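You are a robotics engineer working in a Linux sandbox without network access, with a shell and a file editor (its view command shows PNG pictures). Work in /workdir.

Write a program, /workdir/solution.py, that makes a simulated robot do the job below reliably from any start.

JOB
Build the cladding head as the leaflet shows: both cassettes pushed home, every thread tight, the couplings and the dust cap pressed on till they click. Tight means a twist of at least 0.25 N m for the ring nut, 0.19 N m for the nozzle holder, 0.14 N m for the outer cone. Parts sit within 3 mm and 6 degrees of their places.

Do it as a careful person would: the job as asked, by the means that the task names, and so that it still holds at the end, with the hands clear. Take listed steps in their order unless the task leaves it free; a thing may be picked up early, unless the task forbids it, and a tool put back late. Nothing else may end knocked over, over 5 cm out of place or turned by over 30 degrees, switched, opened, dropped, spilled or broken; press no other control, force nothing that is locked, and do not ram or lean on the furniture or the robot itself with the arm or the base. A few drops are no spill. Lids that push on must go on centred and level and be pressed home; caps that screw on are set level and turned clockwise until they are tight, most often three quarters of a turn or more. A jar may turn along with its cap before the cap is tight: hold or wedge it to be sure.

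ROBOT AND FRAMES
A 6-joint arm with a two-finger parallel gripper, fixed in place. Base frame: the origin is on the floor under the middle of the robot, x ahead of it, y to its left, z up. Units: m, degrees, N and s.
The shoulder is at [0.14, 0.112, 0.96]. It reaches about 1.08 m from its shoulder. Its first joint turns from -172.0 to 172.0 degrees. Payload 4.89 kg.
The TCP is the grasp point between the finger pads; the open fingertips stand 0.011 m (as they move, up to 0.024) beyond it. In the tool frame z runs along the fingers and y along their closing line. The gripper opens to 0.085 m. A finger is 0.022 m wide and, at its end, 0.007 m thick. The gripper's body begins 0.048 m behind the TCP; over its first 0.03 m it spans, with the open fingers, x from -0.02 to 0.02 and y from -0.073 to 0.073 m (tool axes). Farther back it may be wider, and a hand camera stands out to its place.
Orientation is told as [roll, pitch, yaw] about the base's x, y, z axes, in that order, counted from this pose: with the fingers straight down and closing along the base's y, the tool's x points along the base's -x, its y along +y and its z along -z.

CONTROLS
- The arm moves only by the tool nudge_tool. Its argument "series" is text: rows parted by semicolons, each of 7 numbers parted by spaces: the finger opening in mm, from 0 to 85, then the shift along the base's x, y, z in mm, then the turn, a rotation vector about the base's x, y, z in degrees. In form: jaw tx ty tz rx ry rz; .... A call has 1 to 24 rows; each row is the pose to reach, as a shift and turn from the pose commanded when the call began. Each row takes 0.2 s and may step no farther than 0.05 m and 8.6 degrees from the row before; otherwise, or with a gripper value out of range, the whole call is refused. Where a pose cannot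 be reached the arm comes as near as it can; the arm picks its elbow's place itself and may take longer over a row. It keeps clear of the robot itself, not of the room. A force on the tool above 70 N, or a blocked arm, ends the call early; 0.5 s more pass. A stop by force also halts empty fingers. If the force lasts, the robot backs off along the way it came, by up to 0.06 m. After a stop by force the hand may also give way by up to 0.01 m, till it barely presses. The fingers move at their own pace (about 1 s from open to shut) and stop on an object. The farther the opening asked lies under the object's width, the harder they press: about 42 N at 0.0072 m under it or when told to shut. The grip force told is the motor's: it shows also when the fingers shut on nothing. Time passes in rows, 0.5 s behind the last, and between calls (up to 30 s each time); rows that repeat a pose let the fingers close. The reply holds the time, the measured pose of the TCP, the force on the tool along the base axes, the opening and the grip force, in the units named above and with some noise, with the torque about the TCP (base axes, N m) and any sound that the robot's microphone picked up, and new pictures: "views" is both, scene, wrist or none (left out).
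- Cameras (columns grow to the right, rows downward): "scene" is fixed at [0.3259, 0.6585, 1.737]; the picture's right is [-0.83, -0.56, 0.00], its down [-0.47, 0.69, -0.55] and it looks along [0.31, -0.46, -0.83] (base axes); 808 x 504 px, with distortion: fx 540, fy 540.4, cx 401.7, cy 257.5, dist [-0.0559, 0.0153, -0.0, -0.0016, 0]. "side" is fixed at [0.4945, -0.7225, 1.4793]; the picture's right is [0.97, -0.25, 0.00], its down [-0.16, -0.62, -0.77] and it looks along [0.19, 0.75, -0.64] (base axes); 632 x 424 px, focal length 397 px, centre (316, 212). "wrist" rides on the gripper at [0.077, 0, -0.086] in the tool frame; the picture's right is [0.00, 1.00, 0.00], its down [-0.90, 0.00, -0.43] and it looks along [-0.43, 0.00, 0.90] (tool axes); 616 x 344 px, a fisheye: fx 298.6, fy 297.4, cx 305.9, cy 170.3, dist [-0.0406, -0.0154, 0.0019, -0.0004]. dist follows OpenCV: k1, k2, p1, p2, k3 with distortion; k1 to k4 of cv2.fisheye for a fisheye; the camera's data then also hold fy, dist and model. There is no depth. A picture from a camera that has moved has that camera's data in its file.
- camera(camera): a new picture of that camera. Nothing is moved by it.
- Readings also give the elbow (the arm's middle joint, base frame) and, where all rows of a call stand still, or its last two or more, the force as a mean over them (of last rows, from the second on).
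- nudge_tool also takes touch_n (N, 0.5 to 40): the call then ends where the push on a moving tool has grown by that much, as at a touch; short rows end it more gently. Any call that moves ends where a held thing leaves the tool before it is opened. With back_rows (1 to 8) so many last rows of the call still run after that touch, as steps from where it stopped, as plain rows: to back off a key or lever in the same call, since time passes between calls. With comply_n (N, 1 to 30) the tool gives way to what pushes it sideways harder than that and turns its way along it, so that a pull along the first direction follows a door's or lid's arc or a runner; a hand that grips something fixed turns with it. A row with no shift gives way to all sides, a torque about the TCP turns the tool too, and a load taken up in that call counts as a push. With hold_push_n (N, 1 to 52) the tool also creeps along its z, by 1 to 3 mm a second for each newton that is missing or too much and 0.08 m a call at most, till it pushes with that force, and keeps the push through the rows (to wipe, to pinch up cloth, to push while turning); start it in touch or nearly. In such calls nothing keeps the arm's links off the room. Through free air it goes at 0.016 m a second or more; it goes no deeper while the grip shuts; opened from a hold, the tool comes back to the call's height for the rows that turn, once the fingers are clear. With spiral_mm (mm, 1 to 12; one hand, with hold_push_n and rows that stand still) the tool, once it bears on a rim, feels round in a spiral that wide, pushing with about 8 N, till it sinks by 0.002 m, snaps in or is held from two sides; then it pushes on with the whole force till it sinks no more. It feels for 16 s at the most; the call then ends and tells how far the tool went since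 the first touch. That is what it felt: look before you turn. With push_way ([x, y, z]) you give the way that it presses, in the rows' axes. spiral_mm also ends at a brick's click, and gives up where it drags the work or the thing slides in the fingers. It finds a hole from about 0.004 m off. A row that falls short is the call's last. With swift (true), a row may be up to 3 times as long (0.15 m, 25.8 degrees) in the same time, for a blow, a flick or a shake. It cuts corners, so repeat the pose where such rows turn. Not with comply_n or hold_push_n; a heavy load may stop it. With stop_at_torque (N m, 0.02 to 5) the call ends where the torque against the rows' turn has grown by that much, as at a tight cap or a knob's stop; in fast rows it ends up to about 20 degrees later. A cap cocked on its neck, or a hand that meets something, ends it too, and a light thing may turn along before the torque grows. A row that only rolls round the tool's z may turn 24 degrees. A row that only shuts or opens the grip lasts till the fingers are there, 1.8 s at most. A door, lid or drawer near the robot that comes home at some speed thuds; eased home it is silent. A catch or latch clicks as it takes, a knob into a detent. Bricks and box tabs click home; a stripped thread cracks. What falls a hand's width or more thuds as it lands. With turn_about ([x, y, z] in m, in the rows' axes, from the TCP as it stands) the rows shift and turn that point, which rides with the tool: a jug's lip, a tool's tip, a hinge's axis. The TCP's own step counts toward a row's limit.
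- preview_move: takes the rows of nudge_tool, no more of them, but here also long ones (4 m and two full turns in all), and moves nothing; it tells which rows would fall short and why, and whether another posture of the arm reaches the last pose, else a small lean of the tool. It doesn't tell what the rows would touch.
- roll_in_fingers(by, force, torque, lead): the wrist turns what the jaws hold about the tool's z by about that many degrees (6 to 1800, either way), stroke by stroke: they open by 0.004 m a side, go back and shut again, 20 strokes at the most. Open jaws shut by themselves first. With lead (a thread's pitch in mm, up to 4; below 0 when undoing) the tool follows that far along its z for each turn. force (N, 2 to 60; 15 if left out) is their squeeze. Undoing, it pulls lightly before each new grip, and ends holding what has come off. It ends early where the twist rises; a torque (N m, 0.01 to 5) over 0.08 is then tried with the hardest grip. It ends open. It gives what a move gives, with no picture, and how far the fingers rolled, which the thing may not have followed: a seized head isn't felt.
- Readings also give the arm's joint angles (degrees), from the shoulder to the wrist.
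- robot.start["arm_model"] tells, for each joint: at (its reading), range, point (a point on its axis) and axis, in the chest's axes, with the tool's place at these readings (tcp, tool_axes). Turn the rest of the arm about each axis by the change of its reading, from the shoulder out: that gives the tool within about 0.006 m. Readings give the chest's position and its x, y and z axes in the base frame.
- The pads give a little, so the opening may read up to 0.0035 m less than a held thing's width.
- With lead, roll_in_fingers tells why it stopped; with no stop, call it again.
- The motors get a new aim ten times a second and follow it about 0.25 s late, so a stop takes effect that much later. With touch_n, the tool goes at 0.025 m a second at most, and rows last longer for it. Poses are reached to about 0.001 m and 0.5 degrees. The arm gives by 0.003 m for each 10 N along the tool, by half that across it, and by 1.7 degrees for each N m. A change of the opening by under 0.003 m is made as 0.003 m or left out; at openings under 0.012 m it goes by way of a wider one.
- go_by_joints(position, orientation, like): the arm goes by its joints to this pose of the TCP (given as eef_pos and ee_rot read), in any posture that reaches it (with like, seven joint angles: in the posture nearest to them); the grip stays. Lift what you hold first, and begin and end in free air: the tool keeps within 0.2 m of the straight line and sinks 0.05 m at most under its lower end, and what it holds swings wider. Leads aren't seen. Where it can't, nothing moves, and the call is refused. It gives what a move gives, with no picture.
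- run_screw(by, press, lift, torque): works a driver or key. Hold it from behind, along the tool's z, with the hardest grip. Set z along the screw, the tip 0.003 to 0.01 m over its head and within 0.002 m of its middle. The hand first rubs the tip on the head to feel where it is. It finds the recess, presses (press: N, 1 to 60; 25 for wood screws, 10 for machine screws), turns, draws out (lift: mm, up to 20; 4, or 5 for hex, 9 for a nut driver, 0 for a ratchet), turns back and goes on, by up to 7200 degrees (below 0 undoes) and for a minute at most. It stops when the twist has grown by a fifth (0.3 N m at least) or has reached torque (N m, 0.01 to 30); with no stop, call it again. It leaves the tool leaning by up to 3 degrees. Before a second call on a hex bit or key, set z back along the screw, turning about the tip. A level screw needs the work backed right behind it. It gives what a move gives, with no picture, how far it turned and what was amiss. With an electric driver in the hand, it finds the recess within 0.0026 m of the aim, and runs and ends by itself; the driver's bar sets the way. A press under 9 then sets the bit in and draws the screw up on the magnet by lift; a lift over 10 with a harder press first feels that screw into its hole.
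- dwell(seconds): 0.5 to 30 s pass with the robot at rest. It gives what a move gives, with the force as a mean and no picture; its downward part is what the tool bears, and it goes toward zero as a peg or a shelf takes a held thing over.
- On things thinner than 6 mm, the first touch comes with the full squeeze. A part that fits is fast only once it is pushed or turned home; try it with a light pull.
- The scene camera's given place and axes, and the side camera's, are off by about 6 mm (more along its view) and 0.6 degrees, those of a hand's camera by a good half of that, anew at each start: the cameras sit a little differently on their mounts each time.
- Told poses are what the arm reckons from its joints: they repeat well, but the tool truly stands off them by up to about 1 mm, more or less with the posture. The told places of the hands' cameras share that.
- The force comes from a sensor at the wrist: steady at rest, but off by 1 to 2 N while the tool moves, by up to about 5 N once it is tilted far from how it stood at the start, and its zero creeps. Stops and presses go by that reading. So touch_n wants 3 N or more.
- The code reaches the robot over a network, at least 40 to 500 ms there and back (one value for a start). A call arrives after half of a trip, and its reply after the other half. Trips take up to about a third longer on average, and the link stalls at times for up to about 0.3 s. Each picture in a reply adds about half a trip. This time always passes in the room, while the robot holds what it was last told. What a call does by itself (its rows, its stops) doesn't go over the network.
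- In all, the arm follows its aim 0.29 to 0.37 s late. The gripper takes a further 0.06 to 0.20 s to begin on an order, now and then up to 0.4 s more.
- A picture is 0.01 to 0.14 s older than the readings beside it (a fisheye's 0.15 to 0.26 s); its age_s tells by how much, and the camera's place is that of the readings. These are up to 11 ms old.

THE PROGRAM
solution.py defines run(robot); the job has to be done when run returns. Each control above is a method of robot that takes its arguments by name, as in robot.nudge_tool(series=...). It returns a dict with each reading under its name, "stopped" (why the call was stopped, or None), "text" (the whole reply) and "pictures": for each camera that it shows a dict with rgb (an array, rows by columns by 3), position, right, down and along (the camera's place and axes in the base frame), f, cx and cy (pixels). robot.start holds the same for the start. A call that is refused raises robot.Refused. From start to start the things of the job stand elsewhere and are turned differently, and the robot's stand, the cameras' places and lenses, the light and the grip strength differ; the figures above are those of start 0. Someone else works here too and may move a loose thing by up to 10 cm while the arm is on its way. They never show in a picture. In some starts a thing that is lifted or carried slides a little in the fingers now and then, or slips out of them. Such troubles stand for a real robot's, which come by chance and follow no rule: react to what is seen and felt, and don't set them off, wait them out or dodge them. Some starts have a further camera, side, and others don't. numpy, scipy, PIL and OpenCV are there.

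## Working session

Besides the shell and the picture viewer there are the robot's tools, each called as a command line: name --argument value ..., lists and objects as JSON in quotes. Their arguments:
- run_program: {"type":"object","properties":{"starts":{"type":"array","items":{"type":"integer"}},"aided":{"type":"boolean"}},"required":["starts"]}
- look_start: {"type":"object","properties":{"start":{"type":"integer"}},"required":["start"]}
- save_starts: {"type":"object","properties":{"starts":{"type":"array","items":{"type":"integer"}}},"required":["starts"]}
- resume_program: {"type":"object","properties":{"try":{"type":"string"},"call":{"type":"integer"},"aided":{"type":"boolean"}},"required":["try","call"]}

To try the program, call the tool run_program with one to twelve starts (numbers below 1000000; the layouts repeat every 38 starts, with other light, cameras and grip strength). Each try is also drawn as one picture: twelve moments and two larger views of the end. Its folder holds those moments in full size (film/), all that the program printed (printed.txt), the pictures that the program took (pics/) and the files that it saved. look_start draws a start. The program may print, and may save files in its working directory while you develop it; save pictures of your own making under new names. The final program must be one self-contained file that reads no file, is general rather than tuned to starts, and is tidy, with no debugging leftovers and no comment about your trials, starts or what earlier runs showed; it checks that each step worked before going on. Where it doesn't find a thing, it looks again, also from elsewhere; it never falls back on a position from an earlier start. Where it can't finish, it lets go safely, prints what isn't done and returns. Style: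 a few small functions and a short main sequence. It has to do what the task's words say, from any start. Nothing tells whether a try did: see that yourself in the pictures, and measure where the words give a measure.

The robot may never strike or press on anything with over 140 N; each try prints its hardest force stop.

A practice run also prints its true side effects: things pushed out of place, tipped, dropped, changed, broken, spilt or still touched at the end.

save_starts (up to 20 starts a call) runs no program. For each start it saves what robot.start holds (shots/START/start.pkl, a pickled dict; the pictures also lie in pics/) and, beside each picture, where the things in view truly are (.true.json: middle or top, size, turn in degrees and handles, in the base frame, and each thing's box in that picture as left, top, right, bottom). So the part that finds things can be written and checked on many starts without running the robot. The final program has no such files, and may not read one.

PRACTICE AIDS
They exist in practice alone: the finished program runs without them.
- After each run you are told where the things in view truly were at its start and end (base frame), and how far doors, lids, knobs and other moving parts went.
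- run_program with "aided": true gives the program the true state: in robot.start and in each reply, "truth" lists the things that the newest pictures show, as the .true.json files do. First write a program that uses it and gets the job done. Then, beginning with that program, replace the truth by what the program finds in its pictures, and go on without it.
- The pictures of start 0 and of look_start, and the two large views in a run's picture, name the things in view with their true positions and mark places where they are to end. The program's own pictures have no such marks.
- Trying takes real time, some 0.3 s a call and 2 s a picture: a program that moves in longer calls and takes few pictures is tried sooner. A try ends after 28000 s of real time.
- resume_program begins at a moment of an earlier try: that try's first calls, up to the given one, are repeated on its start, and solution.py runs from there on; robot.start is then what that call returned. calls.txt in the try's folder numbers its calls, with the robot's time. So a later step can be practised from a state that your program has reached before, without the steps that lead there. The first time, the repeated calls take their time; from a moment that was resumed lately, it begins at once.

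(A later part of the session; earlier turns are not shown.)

```bash
cd /workdir/dev; cat m40_parts.py m50_plan.py
```

```text
# ---------------------------------------------------------------- the parts

TABLE = 740.
STEEL, DARK, WHITE, YELLOW, ORANGE, RED, GREEN, BLUE, BROWN, BRASS, COPPER, GLASS, CLOTH = range(13)
PORTS = {RED: shift(20, 62, 66), BLUE: shift(-20, 62, 66), GREEN: shift(0, -62, 66)}
SLOTS = {YELLOW: 18.55, ORANGE: 42.55}
SOCKETS = [turn(a * Z) @ shift(51.5, 0, 27.5) @ turn(-15 * Y) for a in (45, -45, 135, -135)]


def body_shapes():
    """The body's post and ports alone, then with its housing, then also with its foot plate."""
    face = shift(-38, 0, 0) @ turn(-90 * Y)
    post = [lathe(STEEL, (12, 66), (12, 108), (0, 108)),
            block(STEEL, (-8.5, 8.5), (-8.5, 8.5), (108, 128)),
            lathe(STEEL, (7.8, 128), (7.8, 168), (0, 168)),
            *(lathe(colour, (11.55, 0), (11.55, .1), (4.75, .1), (4.75, 0), at=T) for colour, T in PORTS.items())]
    housing = [block(DARK, (-38, 38), (-82, 82), (10, 66)),
               *(block(DARK, (z + .25, z + 12.65), (-20.4, 20.4), (0, .05), face) for z in SLOTS.values())]
    plate = block(STEEL, (-52, 52), (-104, 104), (0, 10))
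    return Shape(*post), Shape(*housing, *post), Shape(*housing, *post, plate, spacing=2.5)


def cassette_shape(colour):
    return Shape(prism(colour, [(0, -20), (56, -20), (58.2, -17.8), (58.2, 17.8), (56, 20), (0, 20)], .5, 12.4),
                 block(colour, (-4.4, 0), (-24.7, 24.7), (0, 15)), block(colour, (-27, -4.4), (-6.9, 6.9), (1, 15)),
                 disc(GLASS, 15.7, shift(38.2, 0, 12.4)))


def coupling_shape(colour):
    return Shape(lathe(STEEL, (0, 0), (3.2, 0), (4, .8), (4, 14)),
                 lathe(colour, (4, 14), (7.85, 14), (7.85, 32.8), (6.6, 34), (4.5, 34)),
                 lathe(STEEL, (4.5, 34), (4.5, 41), (0, 41)), disc(STEEL, 2.9, shift(z=41)))


def carrier_shape():
    arm = [(19, -11), (50, -11)] + [(56 + 12.6 * np.cos(a), 12.6 * np.sin(a)) for a in np.linspace(-1.8, 1.8, 17)]
    return Shape(lathe(STEEL, (0, 0), (22.1, 0), (22.1, 24.4), (0, 24.4)),
                 block(CLOTH, (-8.7, 8.7), (-8.7, 8.7), (24.4, 24.45)),
                 *(prism(STEEL, arm + [(50, 11), (19, 11)], 0, 10, turn(a * Z)) for a in (45, -45, 135, -135)),
                 *(lathe(STEEL, (9, -18), (9, 0), (4.4, 0), (4.4, -14), (0, -14), at=T, sides=24) for T in SOCKETS))


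POST_AND_PORTS, BODY, BODY_AND_PLATE = body_shapes()
RACK_HOLES = [(x, y, 20) for x in (-23, 23) for y in (-69, -23, 23, 69)]
RACK_SHAPE = Shape(block(DARK, (-46, 46), (-92, 92), (0, 20)), *(disc(DARK, 5.6, pose(p)) for p in RACK_HOLES), spacing=2.5)
LEAFLET = Shape(prism(WHITE, [(0, 0), (150, 0), (150, 260)], -212, 212, turn(90 * X)), spacing=4)
JET_SHAPE = Shape(lathe(COPPER, (0, 0), (3.2, 0), (3.8, .6), (3.8, 15), (7.1, 16.7), (7.1, 28.8), (3.1, 28.8), (3.1, 40.5),
                        (1.7, 47.5), (0, 47.5)))
INNER_SHAPE = Shape(lathe(BRASS, (0, 0), (4, 0), (4, 6), (7.5, 8), (8, 10.4), (8, 15.5), (2, 36.5), (0, 36.5)))
HOLDER_SHAPE = Shape(lathe(BRASS, (0, 14), (8.5, 14), (8.5, 0), (17, 0), (17, 20), (10, 20), (10, 28), (5.6, 28),
                           (5.6, 18), (0, 18)))
OUTER_SHAPE = Shape(lathe(COPPER, (0, 10), (10.3, 10), (10.3, 0), (15, 0), (15, 10.5), (8, 29.6), (5.6, 29.6), (5.6, 36.8),
                          (3.9, 36.8), (3.9, 30), (0, 30)))
CAP_SHAPE = Shape(lathe(RED, (0, 0), (9.8, 0), (9.8, 13.8), (0, 13.8)), disc(RED, 6.6, turn(180 * X)))


def patch_points(xs, zs):
    return np.array([(x, 0, z) for x in np.linspace(*xs, 9 if xs[0] < xs[1] else 1) for z in np.arange(zs[0], zs[1] + .1, .5)])


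class Kind:
    """A sort of part: its shape, where the pads may take it, and how it may rest on the table.

    The pads close along its y on a band between two heights, and keep above its floor. It looks the
    same after a turn by its period (0: any). Its tilts are those at which it comes to rest, the
    handiest one first. It can be fitted by a hand at one of its leans.
    """

    def __init__(self, name, colour, shape, width, band, floor=1.5, period=0, tilts=(0,), leans=range(0, 71, 5),
                 span=(0, 0)):
        self.name, self.colour, self.shape, self.waist = name, colour, shape, np.mean(band) * Z
        self.floor, self.period, self.tilts, self.leans = floor, period, tilts, leans
        self.grips = [(twist, width, patch_points(span, band), [(-X, 7.2)] * (period == 360))
                      for twist in ((0, 45) if period == 90 else (0,))]
        self.rests = [self.grounded(turn(tilt * Y)) for tilt in tilts]

    def spare_grips(self, standing):
        """Grips that are good enough to move it: a cassette by its sides, a lying part by its ends."""
        if self.period == 360:
            return [(0, 40, patch_points((8, 30), (2, 12)), [(X, 3)])]
        middle = self.shape.centre + np.array([(x, y, 0) for x in np.arange(-3, 3.1, .5) for y in (-2, 0, 2)])
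        return [] if standing else [(twist, 2 * self.shape.centre[2], middle, []) for twist in (90, -90)]

    def middle(self, T):
        return carry(T, self.shape.centre)

    def lift(self, T):
        """How far above the table its lowest point is."""
        return carry(T, self.shape.faces)[..., 2].min() - TABLE

    def grounded(self, T):
        return shift(z=-self.lift(T)) @ T

    def resting_tilt(self, T):
        return min(self.tilts, key=lambda tilt: abs(tilt - angle_between(T[:3, 2], Z)))

    def settled(self, T):
        """The resting pose that it falls into when it is let go at T."""
        tilt = self.resting_tilt(T)
        rest = turn(heading_of(T[:3, 2] if tilt % 180 else np.cross(T[:3, 1], Z)) * Z) @ turn(tilt * Y)
        return self.grounded(pose(self.middle(T) - self.middle(rest)) @ rest)

    def lookalikes(self, T):
        """Other resting poses that can be mistaken for T: turned end for end, or stood up."""
        others = [turn(180 * Z) @ T, np.eye(4)] if abs(T[2, 2]) < .9 else [T @ turn(180 * X)] * (180 in self.tilts)
        others = [pose(carry(T, self.waist) - carry(other, self.waist)) @ other for other in others]
        return [shift(z=self.lift(T) - self.lift(other)) @ other for other in others]

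    def righting_tilts(self, tilt):
        """Tilts at which to let go of it so that it comes to rest at the next handier tilt."""
        handier = max((other for other in self.tilts if self.tilts[0] <= other < tilt), default=None)
        return () if handier is None else (55, 65) if tilt - handier == 180 else (handier, handier + 12)


def ring_kind(name, colour, bore, radius, height, **more):
    return Kind(name, colour, Shape(ring(colour, bore, radius, height)), 2 * radius, (1, height - .5), **more)


RACK = Kind("rack", DARK, RACK_SHAPE, 92, (2, 19), period=180)
LENS, WINDOW = (Kind(name, colour, cassette_shape(colour), 13.8, (2, 14), period=360, tilts=(0, 180), span=(-26, -7))
                for name, colour in (("lens cassette", YELLOW), ("window cassette", ORANGE)))
COUPLINGS = [Kind(name + " coupling", colour, coupling_shape(colour), 15.8, (15, 33), 11, tilts=(90, 0, 180))
             for name, colour in (("red", RED), ("blue", BLUE), ("green", GREEN))]
INSULATOR = ring_kind("insulator ring", WHITE, 12.5, 26, 10)
JACKET = ring_kind("cooling jacket", BLUE, 12.5, 28, 22)
SPACER = ring_kind("spacer ring", DARK, 12.5, 23, 10)
CARRIER = Kind("jet carrier", STEEL, carrier_shape(), 44.2, (11, 24), 11.5, period=90)
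DIFFUSER = ring_kind("gas diffuser", BROWN, 8.6, 18, 10)
NUT = ring_kind("ring nut", STEEL, 8.7, 21, 14, leans=(0,))
HOLDER = Kind("nozzle holder", BRASS, HOLDER_SHAPE, 34, (2, 19), 3, tilts=(0, 90, 180), leans=(0,))
INNER = Kind("inner cone", BRASS, INNER_SHAPE, 16, (9, 15.5), 7.5, tilts=(0, 106))
OUTER = Kind("outer cone", COPPER, OUTER_SHAPE, 30, (1, 10.5), tilts=(0, 110), leans=(0,))
JET = Kind("powder jet", COPPER, JET_SHAPE, 14.2, (17.5, 28.5), 16.5, tilts=(90, 0))
CAP = Kind("dust cap", RED, CAP_SHAPE, 19.8, (2, 13), -1, tilts=(0, 90, 180))


# ---------------------------------------------------------------- keeping clear

HOVER, CARRYING_HEIGHT = 50., 60.
FROM_ABOVE = np.outer((0, 5, 22, HOVER), Z)


def fingertip(gap):
    """How far the fingertips stand beyond the TCP."""
    return np.sqrt(57.2 ** 2 - (gap / 2 - 6) ** 2) - 32.8


def hand_boxes(gap):
    """Low and high corners of the boxes that hold the hand's half at positive y."""
    t, h = fingertip(gap), gap / 2
    return np.array([[(-11, h, t - 38), (11, h + 7.5, t)], [(-9, h, t - 38), (9, h + 14, t - 8)],
                     [(-15, h, t - 60), (15, h + 19, t - 33)], [(-12, h, t - 75), (12, h + 37, t - 38)],
                     [(-20, 0, -95), (20, max(62, h + 33), -48)], [(0, 0, -125), (88, 13, -82)],
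                     [(60, 0, -125), (98, 13, -98)], [(-57, 0, -120), (0, 13, -78)]])


def hand_shape(gap):
    """The hand as its own camera sees it."""
    boxes, t, h = hand_boxes(gap), fingertip(gap), gap / 2
    half = [block(DARK, *box.T) for box in boxes[[0, 1, 3]]]
    half.append(prism(DARK, [(6, -83), (19, -83), (h + 13, t - 36), (h, t - 36)], -20, 20, pose(axes=np.c_[Y, Z, X])))
    return Shape(*half, *((carry(turn(180 * Z), grid), colour) for grid, colour in half), spacing=30)


def hand_distance(local, boxes, far):
    """The least distance of points, given in the tool's frame, from the hand."""
    x, y, z = local.T[0], abs(local.T[1]), local.T[2]
    low, high = boxes[:, 0].min(0) - far, boxes[:, 1].max(0) + far
    near = (z < high[2]) & (y < high[1]) & (x > low[0]) & (x < high[0]) & (z > -290)
    x, y, z, boxes = x[near], y[near], z[near], boxes.astype(np.float32)
    squares = sum(np.maximum(np.maximum(boxes[:, 0, k, None] - v, v - boxes[:, 1, k, None]), 0) ** 2
                  for k, v in enumerate((x, y, z)))
    barrel = np.maximum(np.hypot(x, y) - 40, 0) ** 2 + np.maximum(z + 80, 0) ** 2
    return float(np.sqrt(min(squares.min(initial=far ** 2), barrel.min(initial=far ** 2))))


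def link_balls(q):
    """The middles and radii of balls that hold the forearm and the wrist."""
    T, corners = arm_frames(q)
    corners = np.r_[corners, [T[:3, 3]]]
    shares = (.4, .55, .7, .85, .95, 1.03), (.25, .6, 1), (-.2, .5, 1), (-.08, .2)
    middles = np.vstack([a + np.outer(share, b - a) for a, b, share in zip(corners, corners[1:], shares)])
    return middles, np.where(np.arange(len(middles)) < len(shares[0]), 70, 54)


class Room:
    """Points on all the things that the arm has to keep clear of."""

    def __init__(self, points, barred):
        self.points, self.tree, self.barred = points.T.astype(np.float32, order="C"), cKDTree(points), barred

    def clearance(self, T, boxes, far=40.):
        """The least distance of the hand's boxes and the arm's links from those points."""
        q = joints_for(T, -8)
        if q is None or any(abs(q - other).max() < 10 for other in self.barred):
            return -1.
        middles, radii = link_balls(q)
        links = np.minimum(self.tree.query(middles, distance_upper_bound=radii[0] + far)[0], middles[:, 2] - TABLE)
        back = inv(T).astype(np.float32)
        return min(hand_distance((back[:3, :3] @ self.points + back[:3, 3:]).T, boxes, far), *(links - radii))

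    def in_sight(self, eye, place):
        """Whether nothing stands between an eye and a place."""
        return self.tree.query(np.linspace(place + 22 * unit(eye - place), eye, 30))[0].min() > 6


def heights(T, boxes):
    """How high each of the hand's boxes stands above the table."""
    up = T[2, :3] * (1, 0, 1) - (0, abs(T[2, 1]), 0)
    return T[2, 3] - TABLE + np.minimum(boxes[:, 0] * up, boxes[:, 1] * up).sum(1)


def raised(T, height):
    """The pose at this height or higher, drawn in towards the shoulder as far as the reach asks."""
    T = shift(z=max(0, TABLE + height - T[2, 3])) @ T
    inward = unit((SHOULDER - T[:3, 3]) * (1, 1, 0))
    for distance in (0, 15, 30, 50, 80, 120, -50, -100):
        q = joints_for(pose(distance * inward) @ T)
        if q is not None:
            return q


def route(room, start, goal, boxes):
    """Joint postures for a way to the goal over all that stands between, and the room that it has to spare."""
    ends, choices = [joints_for(start, -8), joints_for(goal)], [(-np.inf, None)]
    tight = min(20, *(room.clearance(T, boxes) - 2 for T in (start, goal)))
    if norm((goal - start)[:3, 3]) < 90 and norm(turn_of(goal @ inv(start))) < 25 and all(q is not None for q in ends):
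        if all(room.clearance(T, boxes) > tight for T in swept_poses(ends)):
            return 0, ends
    for height in (0, 130, 190, 250, 310, 380, 450):
        middle = [raised(T, height) for T in (start, goal)]
        if any(q is None for q in ends + middle):
            continue
        climbs = swept_poses([ends[0], middle[0]]) + swept_poses([middle[1], ends[1]])
        margin = min([room.clearance(T, boxes) - tight for T in climbs]
                     + [min(room.clearance(T, boxes) - 28, heights(T, boxes).min() - 70) for T in swept_poses(middle)])
        choices.append((margin, [ends[0], *middle, ends[1]]))
        if margin >= 0:
            break
    return max(choices, key=lambda choice: choice[0])


def carrying_route(room, start, goal, boxes):
    """Like route, but unhurried and just over the table for as much of the way as is free there."""
    ends, low = [joints_for(start, -8), joints_for(goal)], []
    if heights(start, boxes).min() < CARRYING_HEIGHT and all(q is not None for q in ends):
        level = (shift(z=CARRYING_HEIGHT - heights(T, boxes).min()) @ T
                 for T in (arm_frames(q)[0] for q in np.linspace(*ends, 23)))
        low = list(itertools.takewhile(lambda T: room.clearance(T, boxes) > 15, level))
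    for count in range(len(low), 0, -2):
        margin, stations = route(room, low[count - 1], goal, boxes)
        if margin >= 0:
            return margin, [ends[0], *(joints_for(T, -8) for T in low[:count - 1]), *stations]
    return route(room, start, goal, boxes)


# ---------------------------------------------------------------- choosing a grasp

ALL_ROUND = range(0, 360, 30)
Hold = namedtuple("Hold", "score tool width middle")
Grasp = namedtuple("Grasp", "score hold start goal opening")


def pad_hold(patch, width, axes, floors):
    """The pose of a tool with these axes that covers most of a patch with its pads, above all the floors.

    A floor is a plane (normal, offset). Also gives the share of the patch that is covered.
    """
    tip = fingertip(width - 3)
    x, depth = (v.ravel() for v in np.meshgrid(np.arange(-10, 10.1, .5), np.arange(-3, 16.1, .5)))
    offsets = np.c_[x, 0 * x, tip - depth]
    spots = offsets[:, None] + (patch - patch.mean(0)) @ axes
    covered = (np.clip((10.5 - abs(spots[..., 0])) / 2, 0, 1) * np.clip((tip - spots[..., 2]) / 2, 0, 1)).mean(1)
    places = patch.mean(0) - offsets @ axes.T
    for normal, offset in floors:
        lowest = places @ normal + tip * axes[:, 2] @ normal - 11 * abs(axes[:, 0] @ normal)
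        covered[lowest < offset] = -1
    best = np.argmax(covered - 0.004 * abs(x) - 0.002 * depth)
    return pose(places[best], axes), covered[best]


def ground_floor(kind, T, spare=1.5):
    """The floor, in a part's own frame, just above what it rests on."""
    return T[2, :3], TABLE + max(0, kind.lift(T)) + spare - T[2, 3]


def tilt_of(T):
    return wrapped(np.degrees(np.arctan2(-T[2, 0], T[2, 2])) - 90) + 90


def holds_on(kind, start, floor, leans, grips, put_tilt):
    """Ways to hold a part that rests at the start and is put down at a tilt; leans count from its own axis."""
    tilt, found = tilt_of(start), {}
    for (twist, width, patch, fences), lean in itertools.product(grips, leans):
        level_leans = np.array([lean - tilt, lean - put_tilt] if twist == 0 else [lean, lean])
        if abs(level_leans[0]) > 62:
            continue
        axes, middle = turn(-tilt * Y * (twist != 0)) @ tool_at((0, 0, 0), twist, lean), patch.mean(0)
        shifts = [[], [ground_floor(kind, start, 5.5)]] + [[(side * Z, side * middle[2] - 1)] for side in (1, -1) if abs(tilt) > 45]
        for n, aside in enumerate(shifts):
            tool, covered = pad_hold(patch, width, axes[:3, :3], [ground_floor(kind, start), floor, *fences, *aside])
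            length = covered * max(np.ptp(patch[:, 2]), 5)
            if length < 2.8 or hand_distance(carry(inv(tool), kind.shape.skin), hand_boxes(width + 7), 5) < 2:
                continue
            for flip in (0, 180):
                score = min(length, 10) / 8 - (level_leans ** 2).sum() / 4000 - (flip == 0) * abs(level_leans).max() / 200
                key = twist, width, lean, flip, *np.round(tool[:3, 3] / 2)
                found.setdefault(key, Hold(score - .4 * (n > 0), tool @ turn(flip * Z), width, middle))
    return list(found.values())


def comfort(room, poses, boxes):
    """Scores a row of tool poses: 0 with ample room and reach, less if tight, None if impossible."""
    low = heights(poses[0], boxes)
    if low[0] < 0.5 or low[1:].min() < 3:
        return None
    postures = [joints_for(T, 2) for T in poses]
    if any(q is None for q in postures) or np.ptp(postures, axis=0).max() > 90:
        return None
    if room.clearance(poses[0], boxes, far=1) < 0.4:
        return None
    room_left = low[2:].min()
    for T in poses[1:]:
        room_left = min(room_left, room.clearance(T, boxes, far=8))
        if room_left < 1.2:
            return None
    q = np.array(postures)
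    strain = max(0, 32 - q[:, 2].min()) / 18 + max(0, abs(q[:, 4] - 90).max() - 45) / 25 + (q[:, 5] ** 2).max() / 1e5
    return -(max(0, 7 - room_left) / 3.5) ** 2 - strain


def best_pose(room, poses, tool, opening, offsets):
    """The score and the pose of a part at which a tool, coming by these offsets, holds it best."""
    boxes = hand_boxes(opening)
    scores = [comfort(room, [pose(offset) @ T @ tool for offset in offsets], boxes) for T in poses]
    return max(((s, T) for s, T in zip(scores, poses) if s is not None), key=lambda c: c[0], default=(None, None))


def spun(kind, T):
    """The poses at which a part looks the same as at T; more of them far out, where few can be reached."""
    step = kind.period or (15 if norm(T[:2, 3] - SHOULDER[:2]) < 980 else 3)
    return [T @ turn(spin * Z) for spin in np.arange(0, 360, step)]


def plan_grasp(room, kind, start, holds, goals, offsets):
    """The best grasp that takes a part from its start and brings it to one of the goals by these offsets."""
    starts, best = spun(kind, start) if abs(start[2, 2]) > .9 else [start], None
    for hold, margin in sorted(itertools.product(holds, (14, 7)), key=lambda c: -c[0].score - c[1] / 10):
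        score = hold.score - (14 - margin) / 10
        if best and score < best.score + 0.1:
            break
        taking, taken = best_pose(room, starts, hold.tool, hold.width + margin, FROM_ABOVE)
        if taking is not None and not (best and score + taking < best.score):
            putting, put = best_pose(room, goals, hold.tool, hold.width + 7, offsets)
            if putting is not None and not (best and score + taking + putting < best.score):
                best = Grasp(score + taking + putting, hold, taken, put, hold.width + margin)
    return best


def score_of(choice):
    return -np.inf if choice is None else choice.score


def plan_fitting(room, kind, start, goal, offsets):
    """A grasp that brings a part straight to its place; a small lying one may be let slide the last bit."""
    grasps = []
    for short in (0, 5.5) if kind in (INNER, JET) and start[2, 2] < .9 else (0,):
        holds = holds_on(kind, start, (Z, kind.floor - short), kind.leans, kind.grips, 0)
        grasps.append(plan_grasp(room, kind, start, holds, spun(kind, goal @ shift(z=short)), offsets))
    return max(grasps, key=score_of)


def places_to_rest(kind, tilt, spots, headings=ALL_ROUND):
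    """Poses of a part that touches the table at one of the spots; headings count from the arm's."""
    rest = kind.grounded(turn(tilt * Y))
    rest = pose(-kind.middle(rest) * (1, 1, 0)) @ rest
    return [shift(*spot) @ turn((heading_of(spot - SHOULDER[:2]) + heading) * Z) @ rest
            for spot in spots for heading in headings]


def plan_staging(room, kind, start, spots):
    """A grasp that sets a part down on one of the spots, righted if it can be, and turned to be handy there."""
    def plan(put_tilt, leans, grips, headings):
        goals = places_to_rest(kind, put_tilt, spots, headings)
        holds = holds_on(kind, start, ground_floor(kind, goals[0]), leans, grips, put_tilt)
        return plan_grasp(room, kind, start, holds, goals, FROM_ABOVE)

    tilt = kind.resting_tilt(start)
    for put_tilt in kind.righting_tilts(tilt):
        grasp = plan(put_tilt, range(tilt - 60, put_tilt + 76, 5), kind.grips, ALL_ROUND)
        if score_of(grasp) > -1.6:
            return grasp._replace(score=grasp.score + .5)
    headings = (45, -45, 75, -75) if kind.period == 360 else (135, -135) if tilt % 180 else ALL_ROUND
    leans = range(-50 if tilt or kind.period == 360 else 0, tilt + 61, 5)
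    return plan(tilt, leans, kind.grips + kind.spare_grips(tilt % 180 == 0), headings)


def plan_drag(room, start):
    """A grasp on a near socket of the carrier, to draw it in over the table when its hub is out of reach."""
    inward = pose(45 * unit((SHOULDER - start[:3, 3]) * (1, 1, 0)))
    grips = [(twist, 18, carry(SOCKETS[0], patch_points((0, 0), (-15, -1))), []) for twist in range(180, 271, 15)]
    holds = holds_on(CARRIER, start, (Z, CARRIER.floor), range(20, 61, 5), grips, 0)
    grasp = plan_grasp(room, CARRIER, start, holds, spun(CARRIER, inward @ start), FROM_ABOVE)
    return grasp and grasp._replace(goal=inward @ grasp.start)


def plan_scoot(room, kind, start):
    """A place for shut fingertips on top of a part, to slide it out of a corner; best along its axis."""
    def freedom(way):
        clear = sum(min(room.tree.query(skin[::4] + far * way)[0].min(), 20) for far in (8, 35))
        return clear + 15 * abs(way @ start[:3, 2]) + 3 * way @ unit(SHOULDER - top)

    skin = carry(start, kind.shape.skin)
    top, grasps = np.r_[kind.middle(start)[:2], skin[:, 2].max()], []
    slide = 35 * max((turn(heading * Z)[:3, 0] for heading in range(0, 360, 10)), key=freedom)
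    headings = heading_of(top - SHOULDER) + np.arange(0, 360, 15)
    for heading, lean, flip in itertools.product(headings, (0, 15, 30, 40), (0, 180)):
        tool = inv(start) @ tool_at(top, heading, lean) @ shift(-9 * (lean > 0), 0, -fingertip(0)) @ turn(flip * Z)
        score, _ = best_pose(room, [start], tool, 0, np.r_[FROM_ABOVE, slide + FROM_ABOVE])
        if score is not None:
            grasps.append(Grasp(score - 2.5 - lean / 60, Hold(0, tool, 0, None), start, pose(slide) @ start, 0))
    return max(grasps, key=score_of, default=None)
```

```bash
cd /workdir/dev; cat m60_find.py m65_table.py; 
```

```text
# ---------------------------------------------------------------- finding the body

def port_marks(view, colour):
    """Places, level with the body's top, of the spots of a port's colour on a dark ground."""
    rgb = cv2.GaussianBlur(view.rgb, (0, 0), 0.8) + 6
    channel = (RED, GREEN, BLUE).index(colour)
    rest = np.delete(rgb, channel, 2)
    vivid = (rgb[..., channel] > 1.55 * rest.min(2)) & (rgb[..., channel] > (1.6, 1.12, 1.35)[channel] * rest.max(2))
    _, _, stats, middles = cv2.connectedComponentsWithStats(vivid.astype(np.uint8))
    middles = middles[(stats[:, 4] > 8) & (stats[:, 4] < 4000)]
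    return view.on_level(middles, TABLE + 66)


def find_body(view):
    """The body's pose, from its three coloured ports on its dark top; None if they don't show."""
    ports = np.array([T[:3, 3] for T in PORTS.values()])
    top = np.array([(x, y, 66) for x in (-28, -14, 14, 28) for y in range(-42, 43, 12)])
    found = []
    for marks in itertools.product(*(port_marks(view, colour) for colour in PORTS)):
        if norm(marks[0] - marks[1]) > 55 or norm(marks[0] - marks[2]) > 150:
            continue
        marks = np.array(marks)
        a, b = ((p - p.mean(0)) @ (1, 1j, 0) for p in (ports, marks))
        T = pose(marks.mean(0)) @ turn(np.angle(b @ a.conj(), deg=True) * Z) @ pose(-ports.mean(0))
        misfit = norm(carry(T, ports) - marks, axis=1).max()
        shade = np.median(sample(view.rgb, view.project(carry(T, top))[None]).mean(-1))
        if misfit < 8 and shade < 0.65 * np.median(view.rgb) and norm(T[:2, 3]) < 1150:
            found.append((misfit, T))
    return min(found, key=lambda c: c[0], default=(0, None))[1]


def calibrate(body, views):
    """Fits the body's pose and the camera's place on the hand together, to views from several sides."""
    firmness = np.diag(1 / np.array([10, 10, .4, .03, .03, 3, 4, 4, 4, .5, .5, .5]) ** 2)
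    step = np.zeros(12)
    for reach in (10, 8, 6, 4, 3, 2, 1.5, 1, 1, 0):
        place, mount, terms = nudged(body, step[:6]), nudged(NOMINAL_MOUNT, step[6:]), []
        for view in views:
            view.remount(mount)
            if reach:
                points, slopes, *rest = edge_terms(BODY_AND_PLATE if reach > 3 else BODY, place, view, reach)
                terms.append((np.c_[motion_rows(points, slopes, place), -motion_rows(points, slopes, view.pose)], *rest))
        if reach:
            step += robust_step(*map(np.concatenate, zip(*terms)), reach, firmness, step)
    return place, mount


# ---------------------------------------------------------------- finding things on the table

# Log red/green, log blue/green, least and greatest log brightness, all against the table top.
LOOKS = {STEEL: (.11, -.09, -.6, .65), DARK: (.09, -.07, -1.9, -.6), WHITE: (.14, -.15, -.1, .7),
         YELLOW: (.35, -1, -1.1, .3), ORANGE: (.83, -.6, -1.1, .2), RED: (1.13, -.14, -1.2, .1),
         GREEN: (-.74, -.62, -1.2, .1), BLUE: (-.31, .46, -1.5, 0), BROWN: (.46, -.62, -1.3, -.45),
         BRASS: (.24, -.62, -1, .5), COPPER: (.47, -.34, -1, .5), CLOTH: (0, 0, -.6, .4)}
Sighting = namedtuple("Sighting", "score kind pose")
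NOTHING = Sighting(0, None, None)
GRID_STEP = 2.5
JIGGLES = np.array(list(itertools.product((-3, 0, 3), (-3, 0, 3), (0,))))


def table_grid(T, depth, width):
    """Points on the table, so far to each side of a pose."""
    x, y = np.meshgrid(np.arange(-depth, depth, GRID_STEP), np.arange(-width, width, GRID_STEP))
    return carry(T, np.dstack([x, y, 0 * x])) * (1, 1, 0) + TABLE * Z


def table_colour(body, views):
    """The colour of the table top round the body."""
    around = carry(body, [(x, y, 0) for x in range(-220, 0, 10) for y in range(-400, 400, 10)])
    return np.median(np.concatenate([sample(view.rgb, view.project(around)[None])[0, view.shows(view.project(around))]
                                     for view in views]), axis=0)


def tints(view, cloth):
    """For each colour, a picture that tells from 0 to 1 how well each pixel fits it."""
    def features(gain):
        red, green, blue = np.log(cv2.GaussianBlur(view.rgb, (0, 0), .6) / np.float32(cloth * gain) + .06).T
        return ((red - green) + 1j * (blue - green)).T, (red + green + blue).T / 3

    chroma, light = features(1)
    chroma, light = features(np.exp(np.median(np.r_[light[(abs(chroma) < .04) & (abs(light) < .5)], .06]) - .06))
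    found = {}
    for colour, (red, blue, darkest, brightest) in LOOKS.items():
        hue = complex(red, blue)
        off = (chroma - hue) * np.exp(-1j * np.angle(hue))
        along = .09 if colour == DARK else max(.04, .36 * abs(hue))
        across = .09 if colour == DARK else .035 + .1 * abs(hue)
        shade = np.maximum(darkest - light, light - brightest).clip(0) / .2
        found[colour] = (np.clip(2 - np.hypot(off.real / along, off.imag / across), 0, 1) * (1 - shade).clip(0)).astype("f")
    return found


def paint(shape, T, view, corner, size, zoom=1):
    """The colours (-1 for none) that a shape shows in a window of the picture."""
    eye = carry(inv(T), view.eye)
    front = np.flatnonzero(shape.fronts(eye))
    front = front[np.argsort(-norm(shape.faces[front].mean(1) - eye, axis=1))]
    corners, shares = shape.faces[front, :, None], np.arange(0, 1, .125 if shape.radius > 75 else 1)[:, None]
    rims = (corners + shares * (np.roll(corners, -1, 1) - corners)).reshape(len(front), 4 * len(shares), 3)
    rims = ((view.project(carry(T, rims)) - corner + .5) * zoom - .5) * 8
    image = np.full(np.flip(size) * zoom, -1, np.int8)
    for rim, colour in zip(rims.astype(np.int32), shape.colours[front].tolist()):
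        cv2.fillPoly(image, [rim], colour, shift=3)
    return image


def uncovered(view, things):
    """1 for the pixels that show none of these things, else 0."""
    rows, columns = np.indices(view.rgb.shape[:2])
    free = view.shows(np.dstack([columns, rows]), 1)
    for shape, T in [view.hand, *things]:
        free &= paint(shape, T, view, (0, 0), view.size) < 0
    return cv2.erode(free.astype("f"), np.ones((5, 5)))


def look_up(image, view, points):
    pixels = view.project(points)
    return sample(image, pixels.reshape(-1, pixels.shape[-2], 2), cv2.INTER_LINEAR).reshape(pixels.shape[:-1])


def colour_share(kind, T, view, others):
    """How well the picture has a part's colour where the part would show between the other things."""
    points = carry(T, kind.shape.skin[::1 + len(kind.shape.skin) // 300])
    points = points[view.shows(view.project(points))]
    for shape, place in [(kind.shape, T), view.hand, *others]:
        points = points[~shape.hides(carry(inv(place), view.eye), carry(inv(place), points))]
    return look_up(view.tints[kind.colour], view, points[None]).sum() / (len(points) + 1) if len(points) else 0


def find_leaflet(body, views):
    """The pose of the leaflet that leans behind the body: table outside its rim, and none inside."""
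    def rim(inset):
        flat = [(y, inset) for y in range(-200, 201, 20)] + [(s * (210 - inset), h) for s in (1, -1) for h in range(20, 160, 20)]
        return np.array([(h / 2 if h > 0 else h, y, max(0, .87 * h), 1) for y, h in flat])

    T, free = body @ shift(160), [uncovered(view, [(BODY_AND_PLATE, body)]) for view in views]
    for step, counts in ((12, (11, 8, 6)), (5, (3, 3, 3)), (2, (3, 3, 3))):
        trials = np.array([T @ shift(step * x, step * y) @ turn(step * a / 4 * Z)
                           for x, y, a in itertools.product(*(range(-n, n + 1) for n in counts))])
        inner, outer = (np.swapaxes(trials @ rim(s * (step + 1)).T, 1, 2)[..., :3] for s in (1, -1))
        contrast = sum((look_up(mask * (view.tints[CLOTH] - .5), view, outer)
                        - look_up(mask * (view.tints[CLOTH] - .5), view, inner)).sum(1) for view, mask in zip(views, free))
        T = trials[np.argmax(contrast)]
    return T


def onto_ledges(kind, T, ledges):
    """A part's pose lifted or let down onto the table and the ledges: (pose, half sizes, height)."""
    points = carry(T, kind.shape.skin)
    ground = [height * (abs(carry(inv(place), points)[:, :2]) < sizes).all(1) for place, sizes, height in ledges]
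    return shift(z=(TABLE + np.max(ground, axis=0, initial=0) - points[:, 2]).max()) @ T


class Lookout:
    """Finds parts in a set of views, with what stands in front of the table masked out."""

    def __init__(self, views, screens, greys):
        self.views = views
        self.clear = [uncovered(view, screens) for view in views]
        self.clear_of_grey = [mask * uncovered(view, greys) for view, mask in zip(views, self.clear)]

    def masks(self, colour):
        return self.clear_of_grey if colour in (STEEL, DARK, WHITE) else self.clear

    def chart(self, colour, grid, pixels):
        """How well the colour fits at each point of a grid, in the views that show it best."""
        total, weights = 0, 1e-3
        for view, mask, spots in zip(self.views, self.masks(colour), pixels):
            weight = sample(mask, spots, cv2.INTER_NEAREST) * (300 ** 2 / ((grid - view.eye.astype("f")) ** 2).sum(-1)) ** 2
            total, weights = total + weight * sample(view.tints[colour], spots, cv2.INTER_LINEAR), weights + weight
        return (total / weights).astype("f")

    def visible(self, kind, place, number):
        """The share of a part at this place that one of the views would show."""
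        ball = place + min(kind.shape.radius, 40) * .7 * np.r_[np.eye(3), -np.eye(3)][None]
        return look_up(self.masks(kind.colour)[number], self.views[number], ball).mean()

    def best_views(self, kind, place):
        merits = [self.visible(kind, place, n) / norm(place - view.eye) ** 2 for n, view in enumerate(self.views)]
        return [n for n in np.argsort(merits)[::-1][:3] if merits[n] > .15 * max(merits)]

    def likeness(self, kind, T, numbers, slides=np.zeros((1, 3))):
        """Overlap, from 0 to 1, of a part's colours with those in the pictures, for each slide of its pose."""
        shared, union, centre = 0, .1, kind.middle(T)
        for n in numbers:
            view, mask = self.views[n], self.masks(kind.colour)[n]
            moves = view.project(centre + slides) - view.project(centre)
            margin = int(abs(moves).max()) + 2
            outline = view.project(carry(T, kind.shape.faces[::3, 0]))
            corner = np.floor(outline.min(0)).astype(int) - 8
            size = np.ceil(outline.max(0)).astype(int) + 9 - corner
            colours = paint(kind.shape, T, view, corner, size, 3)
            layers = {c: cv2.resize((colours == c).astype("f"), tuple(size), interpolation=cv2.INTER_AREA)
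                      for c in set(kind.shape.colours) - {GLASS, CLOTH}}
            whole = sum(layers.values())
            around = cv2.dilate(whole, np.ones((11, 11))) - cv2.dilate(whole, np.ones((3, 3)))
            around *= max(1, 2 * whole.sum() / (around.sum() + 1))
            window = np.dstack(np.meshgrid(*(np.arange(c - margin, c + s + margin) for c, s in zip(corner, size))))
            seen = sample(mask, window, cv2.INTER_NEAREST)

            def overlap(image, layer):
                sums = cv2.matchTemplate(image, layer, cv2.TM_CCORR) / (whole.sum() + 1)
                return sample(sums, (moves + margin)[None], cv2.INTER_LINEAR)[0]

            fits = {c: seen * sample(view.tints[c], window, cv2.INTER_NEAREST) for c in layers}
            shared = shared + sum(overlap(fits[c], layers[c]) for c in layers)
            union = union + overlap(seen, whole) + overlap(fits[kind.colour], around)
        return shared / union

    def sighting(self, kind, rest, spot):
        """The pose of a part that rests in this way near a spot and best fits the colours in the pictures."""
        numbers, trials = self.best_views(kind, spot + 14 * Z), [NOTHING]
        across = np.linspace(-13.5, 13.5, 19) * max(1, kind.shape.radius / 40)
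        slides = np.array(list(itertools.product(across, across, (0, 5, 10, 14, 20))))
        for heading in range(0, kind.period or (360 if abs(rest[2, 2]) < .9 else 1), 15) if numbers else ():
            T = turn(heading * Z) @ rest
            T = pose(spot - (*kind.middle(T)[:2], TABLE)) @ T
            scores = self.likeness(kind, T, numbers, slides) - .03 * (slides[:, 2] > 0) - .001 * slides[:, 2]
            trials.append(Sighting(scores.max(), kind, pose(slides[np.argmax(scores)]) @ T))
        return max(trials, key=score_of)

    def level(self, grid):
        return grid.astype("f"), [view.project(grid).astype("f") for view in self.views]

    def table_top(self, grid):
        """1 for the points of a grid that lie on the table, else 0."""
        cloth = self.chart(CLOTH, *self.level(grid)) > .5
        regions, sizes = cv2.connectedComponentsWithStats(cloth.astype(np.uint8))[1:3]
        rim = cv2.convexHull(cv2.findNonZero((regions == np.argmax(np.r_[0, sizes[1:, 4]])).astype(np.uint8)))
        return cv2.fillConvexPoly(np.zeros(cloth.shape, np.uint8), rim, 1)

    def sightings(self, kinds, grid, least):
        """What each kind of part looks like at the places on the table where its colour stands out."""
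        levels = [self.level(grid + height * Z) for height in (9, 27)]
        on_table = self.table_top(grid) if grid[0, 0, 2] == TABLE else np.ones(grid.shape[:2], np.uint8)
        ground = cKDTree(grid[on_table > 0, :2])
        for kind in dict.fromkeys(kinds):
            size = kind.shape.radius / GRID_STEP
            blobs = np.max([cv2.GaussianBlur(chart, (0, 0), .45 * size) - cv2.GaussianBlur(chart, (0, 0), 1.1 * size)
                            for chart in (self.chart(kind.colour, *level) for level in levels)], axis=0)
            peaks = (blobs == cv2.dilate(blobs, np.ones((5, 5)))) & (blobs * cv2.dilate(on_table, np.ones((9, 9))) > .008)
            for spot in grid[peaks][np.argsort(-blobs[peaks])[:4 if kind.period == 360 else 12]]:
                for sighting in (self.sighting(kind, rest, spot) for rest in kind.rests):
                    if sighting.score > least and ground.query(kind.middle(sighting.pose)[:2])[0] < 8:
                        yield self.rated(kind, self.refined(kind, sighting.pose))

    def refined(self, kind, T):
        """The pose fitted to the part's edges; flat on the table unless the pictures show otherwise."""
        views = [self.views[n] for n in self.best_views(kind, kind.middle(T))] or self.views
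        lying = abs(T[2, 2]) < .9
        frame = pose(kind.middle(T), turn(heading_of(T[:3, 2]) * Z)[:3, :3])
        free = fit(kind.shape, T, views, np.array([2, 2, 3, .01, 8 * lying, 8]), frame, reaches=(3, 2, 2, 1.5, 1, 1))
        if len(views) > 1 and (kind.lift(free) > 3 or angle_between(free[:3, 2], Z) - angle_between(T[:3, 2], Z) > 7):
            return free
        return fit(kind.shape, kind.grounded(T), views, np.array([2, 2, 0, 0, 0, 8]), frame, reaches=(3, 2, 2, 1.5, 1, 1))

    def rated(self, kind, T):
        """A sighting scored by its colours and its edges together."""
        numbers = self.best_views(kind, kind.middle(T)) or [0]
        edges = np.mean([edge_match(kind.shape, T, self.views[n]) for n in numbers])
        return Sighting(.6 * self.likeness(kind, T, numbers)[0] + .4 * edges - .025 * (T[2, 2] < -.9), kind, T)

    def find(self, kinds, grid, least):
        """A pose, or None, for each of these kinds of part; no two of them at one place."""
        places = []
        for sighting in sorted((s for s in self.sightings(kinds, grid, least) if s.score > least), key=score_of)[::-1]:
            rivals = next((place for place in places if overlapping(place[0], sighting)), None)
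            places.append([sighting]) if rivals is None else rivals.append(sighting)
        places += [[]] * len(kinds)
        table = [[next((s for s in place if s.kind is kind), NOTHING) for place in places] for kind in kinds]
        chosen = linear_sum_assignment([[s.score for s in row] for row in table], maximize=True)[1]
        return [row[n].pose for row, n in zip(table, chosen)]


def overlapping(a, b):
    """Whether two sightings can't both be right."""
    (middle_a, skin_a), (middle_b, skin_b) = (
        (s.kind.middle(s.pose)[:2], carry(s.pose, s.kind.shape.skin)[:, :2]) for s in (a, b))
    close = min(norm(middle_a - middle_b) - 9, norm(skin_a - middle_b, axis=1).min(), norm(skin_b - middle_a, axis=1).min()) < 3
    return close and (a.kind.colour == b.kind.colour or max(a.kind.shape.radius, b.kind.shape.radius) > 21)
```

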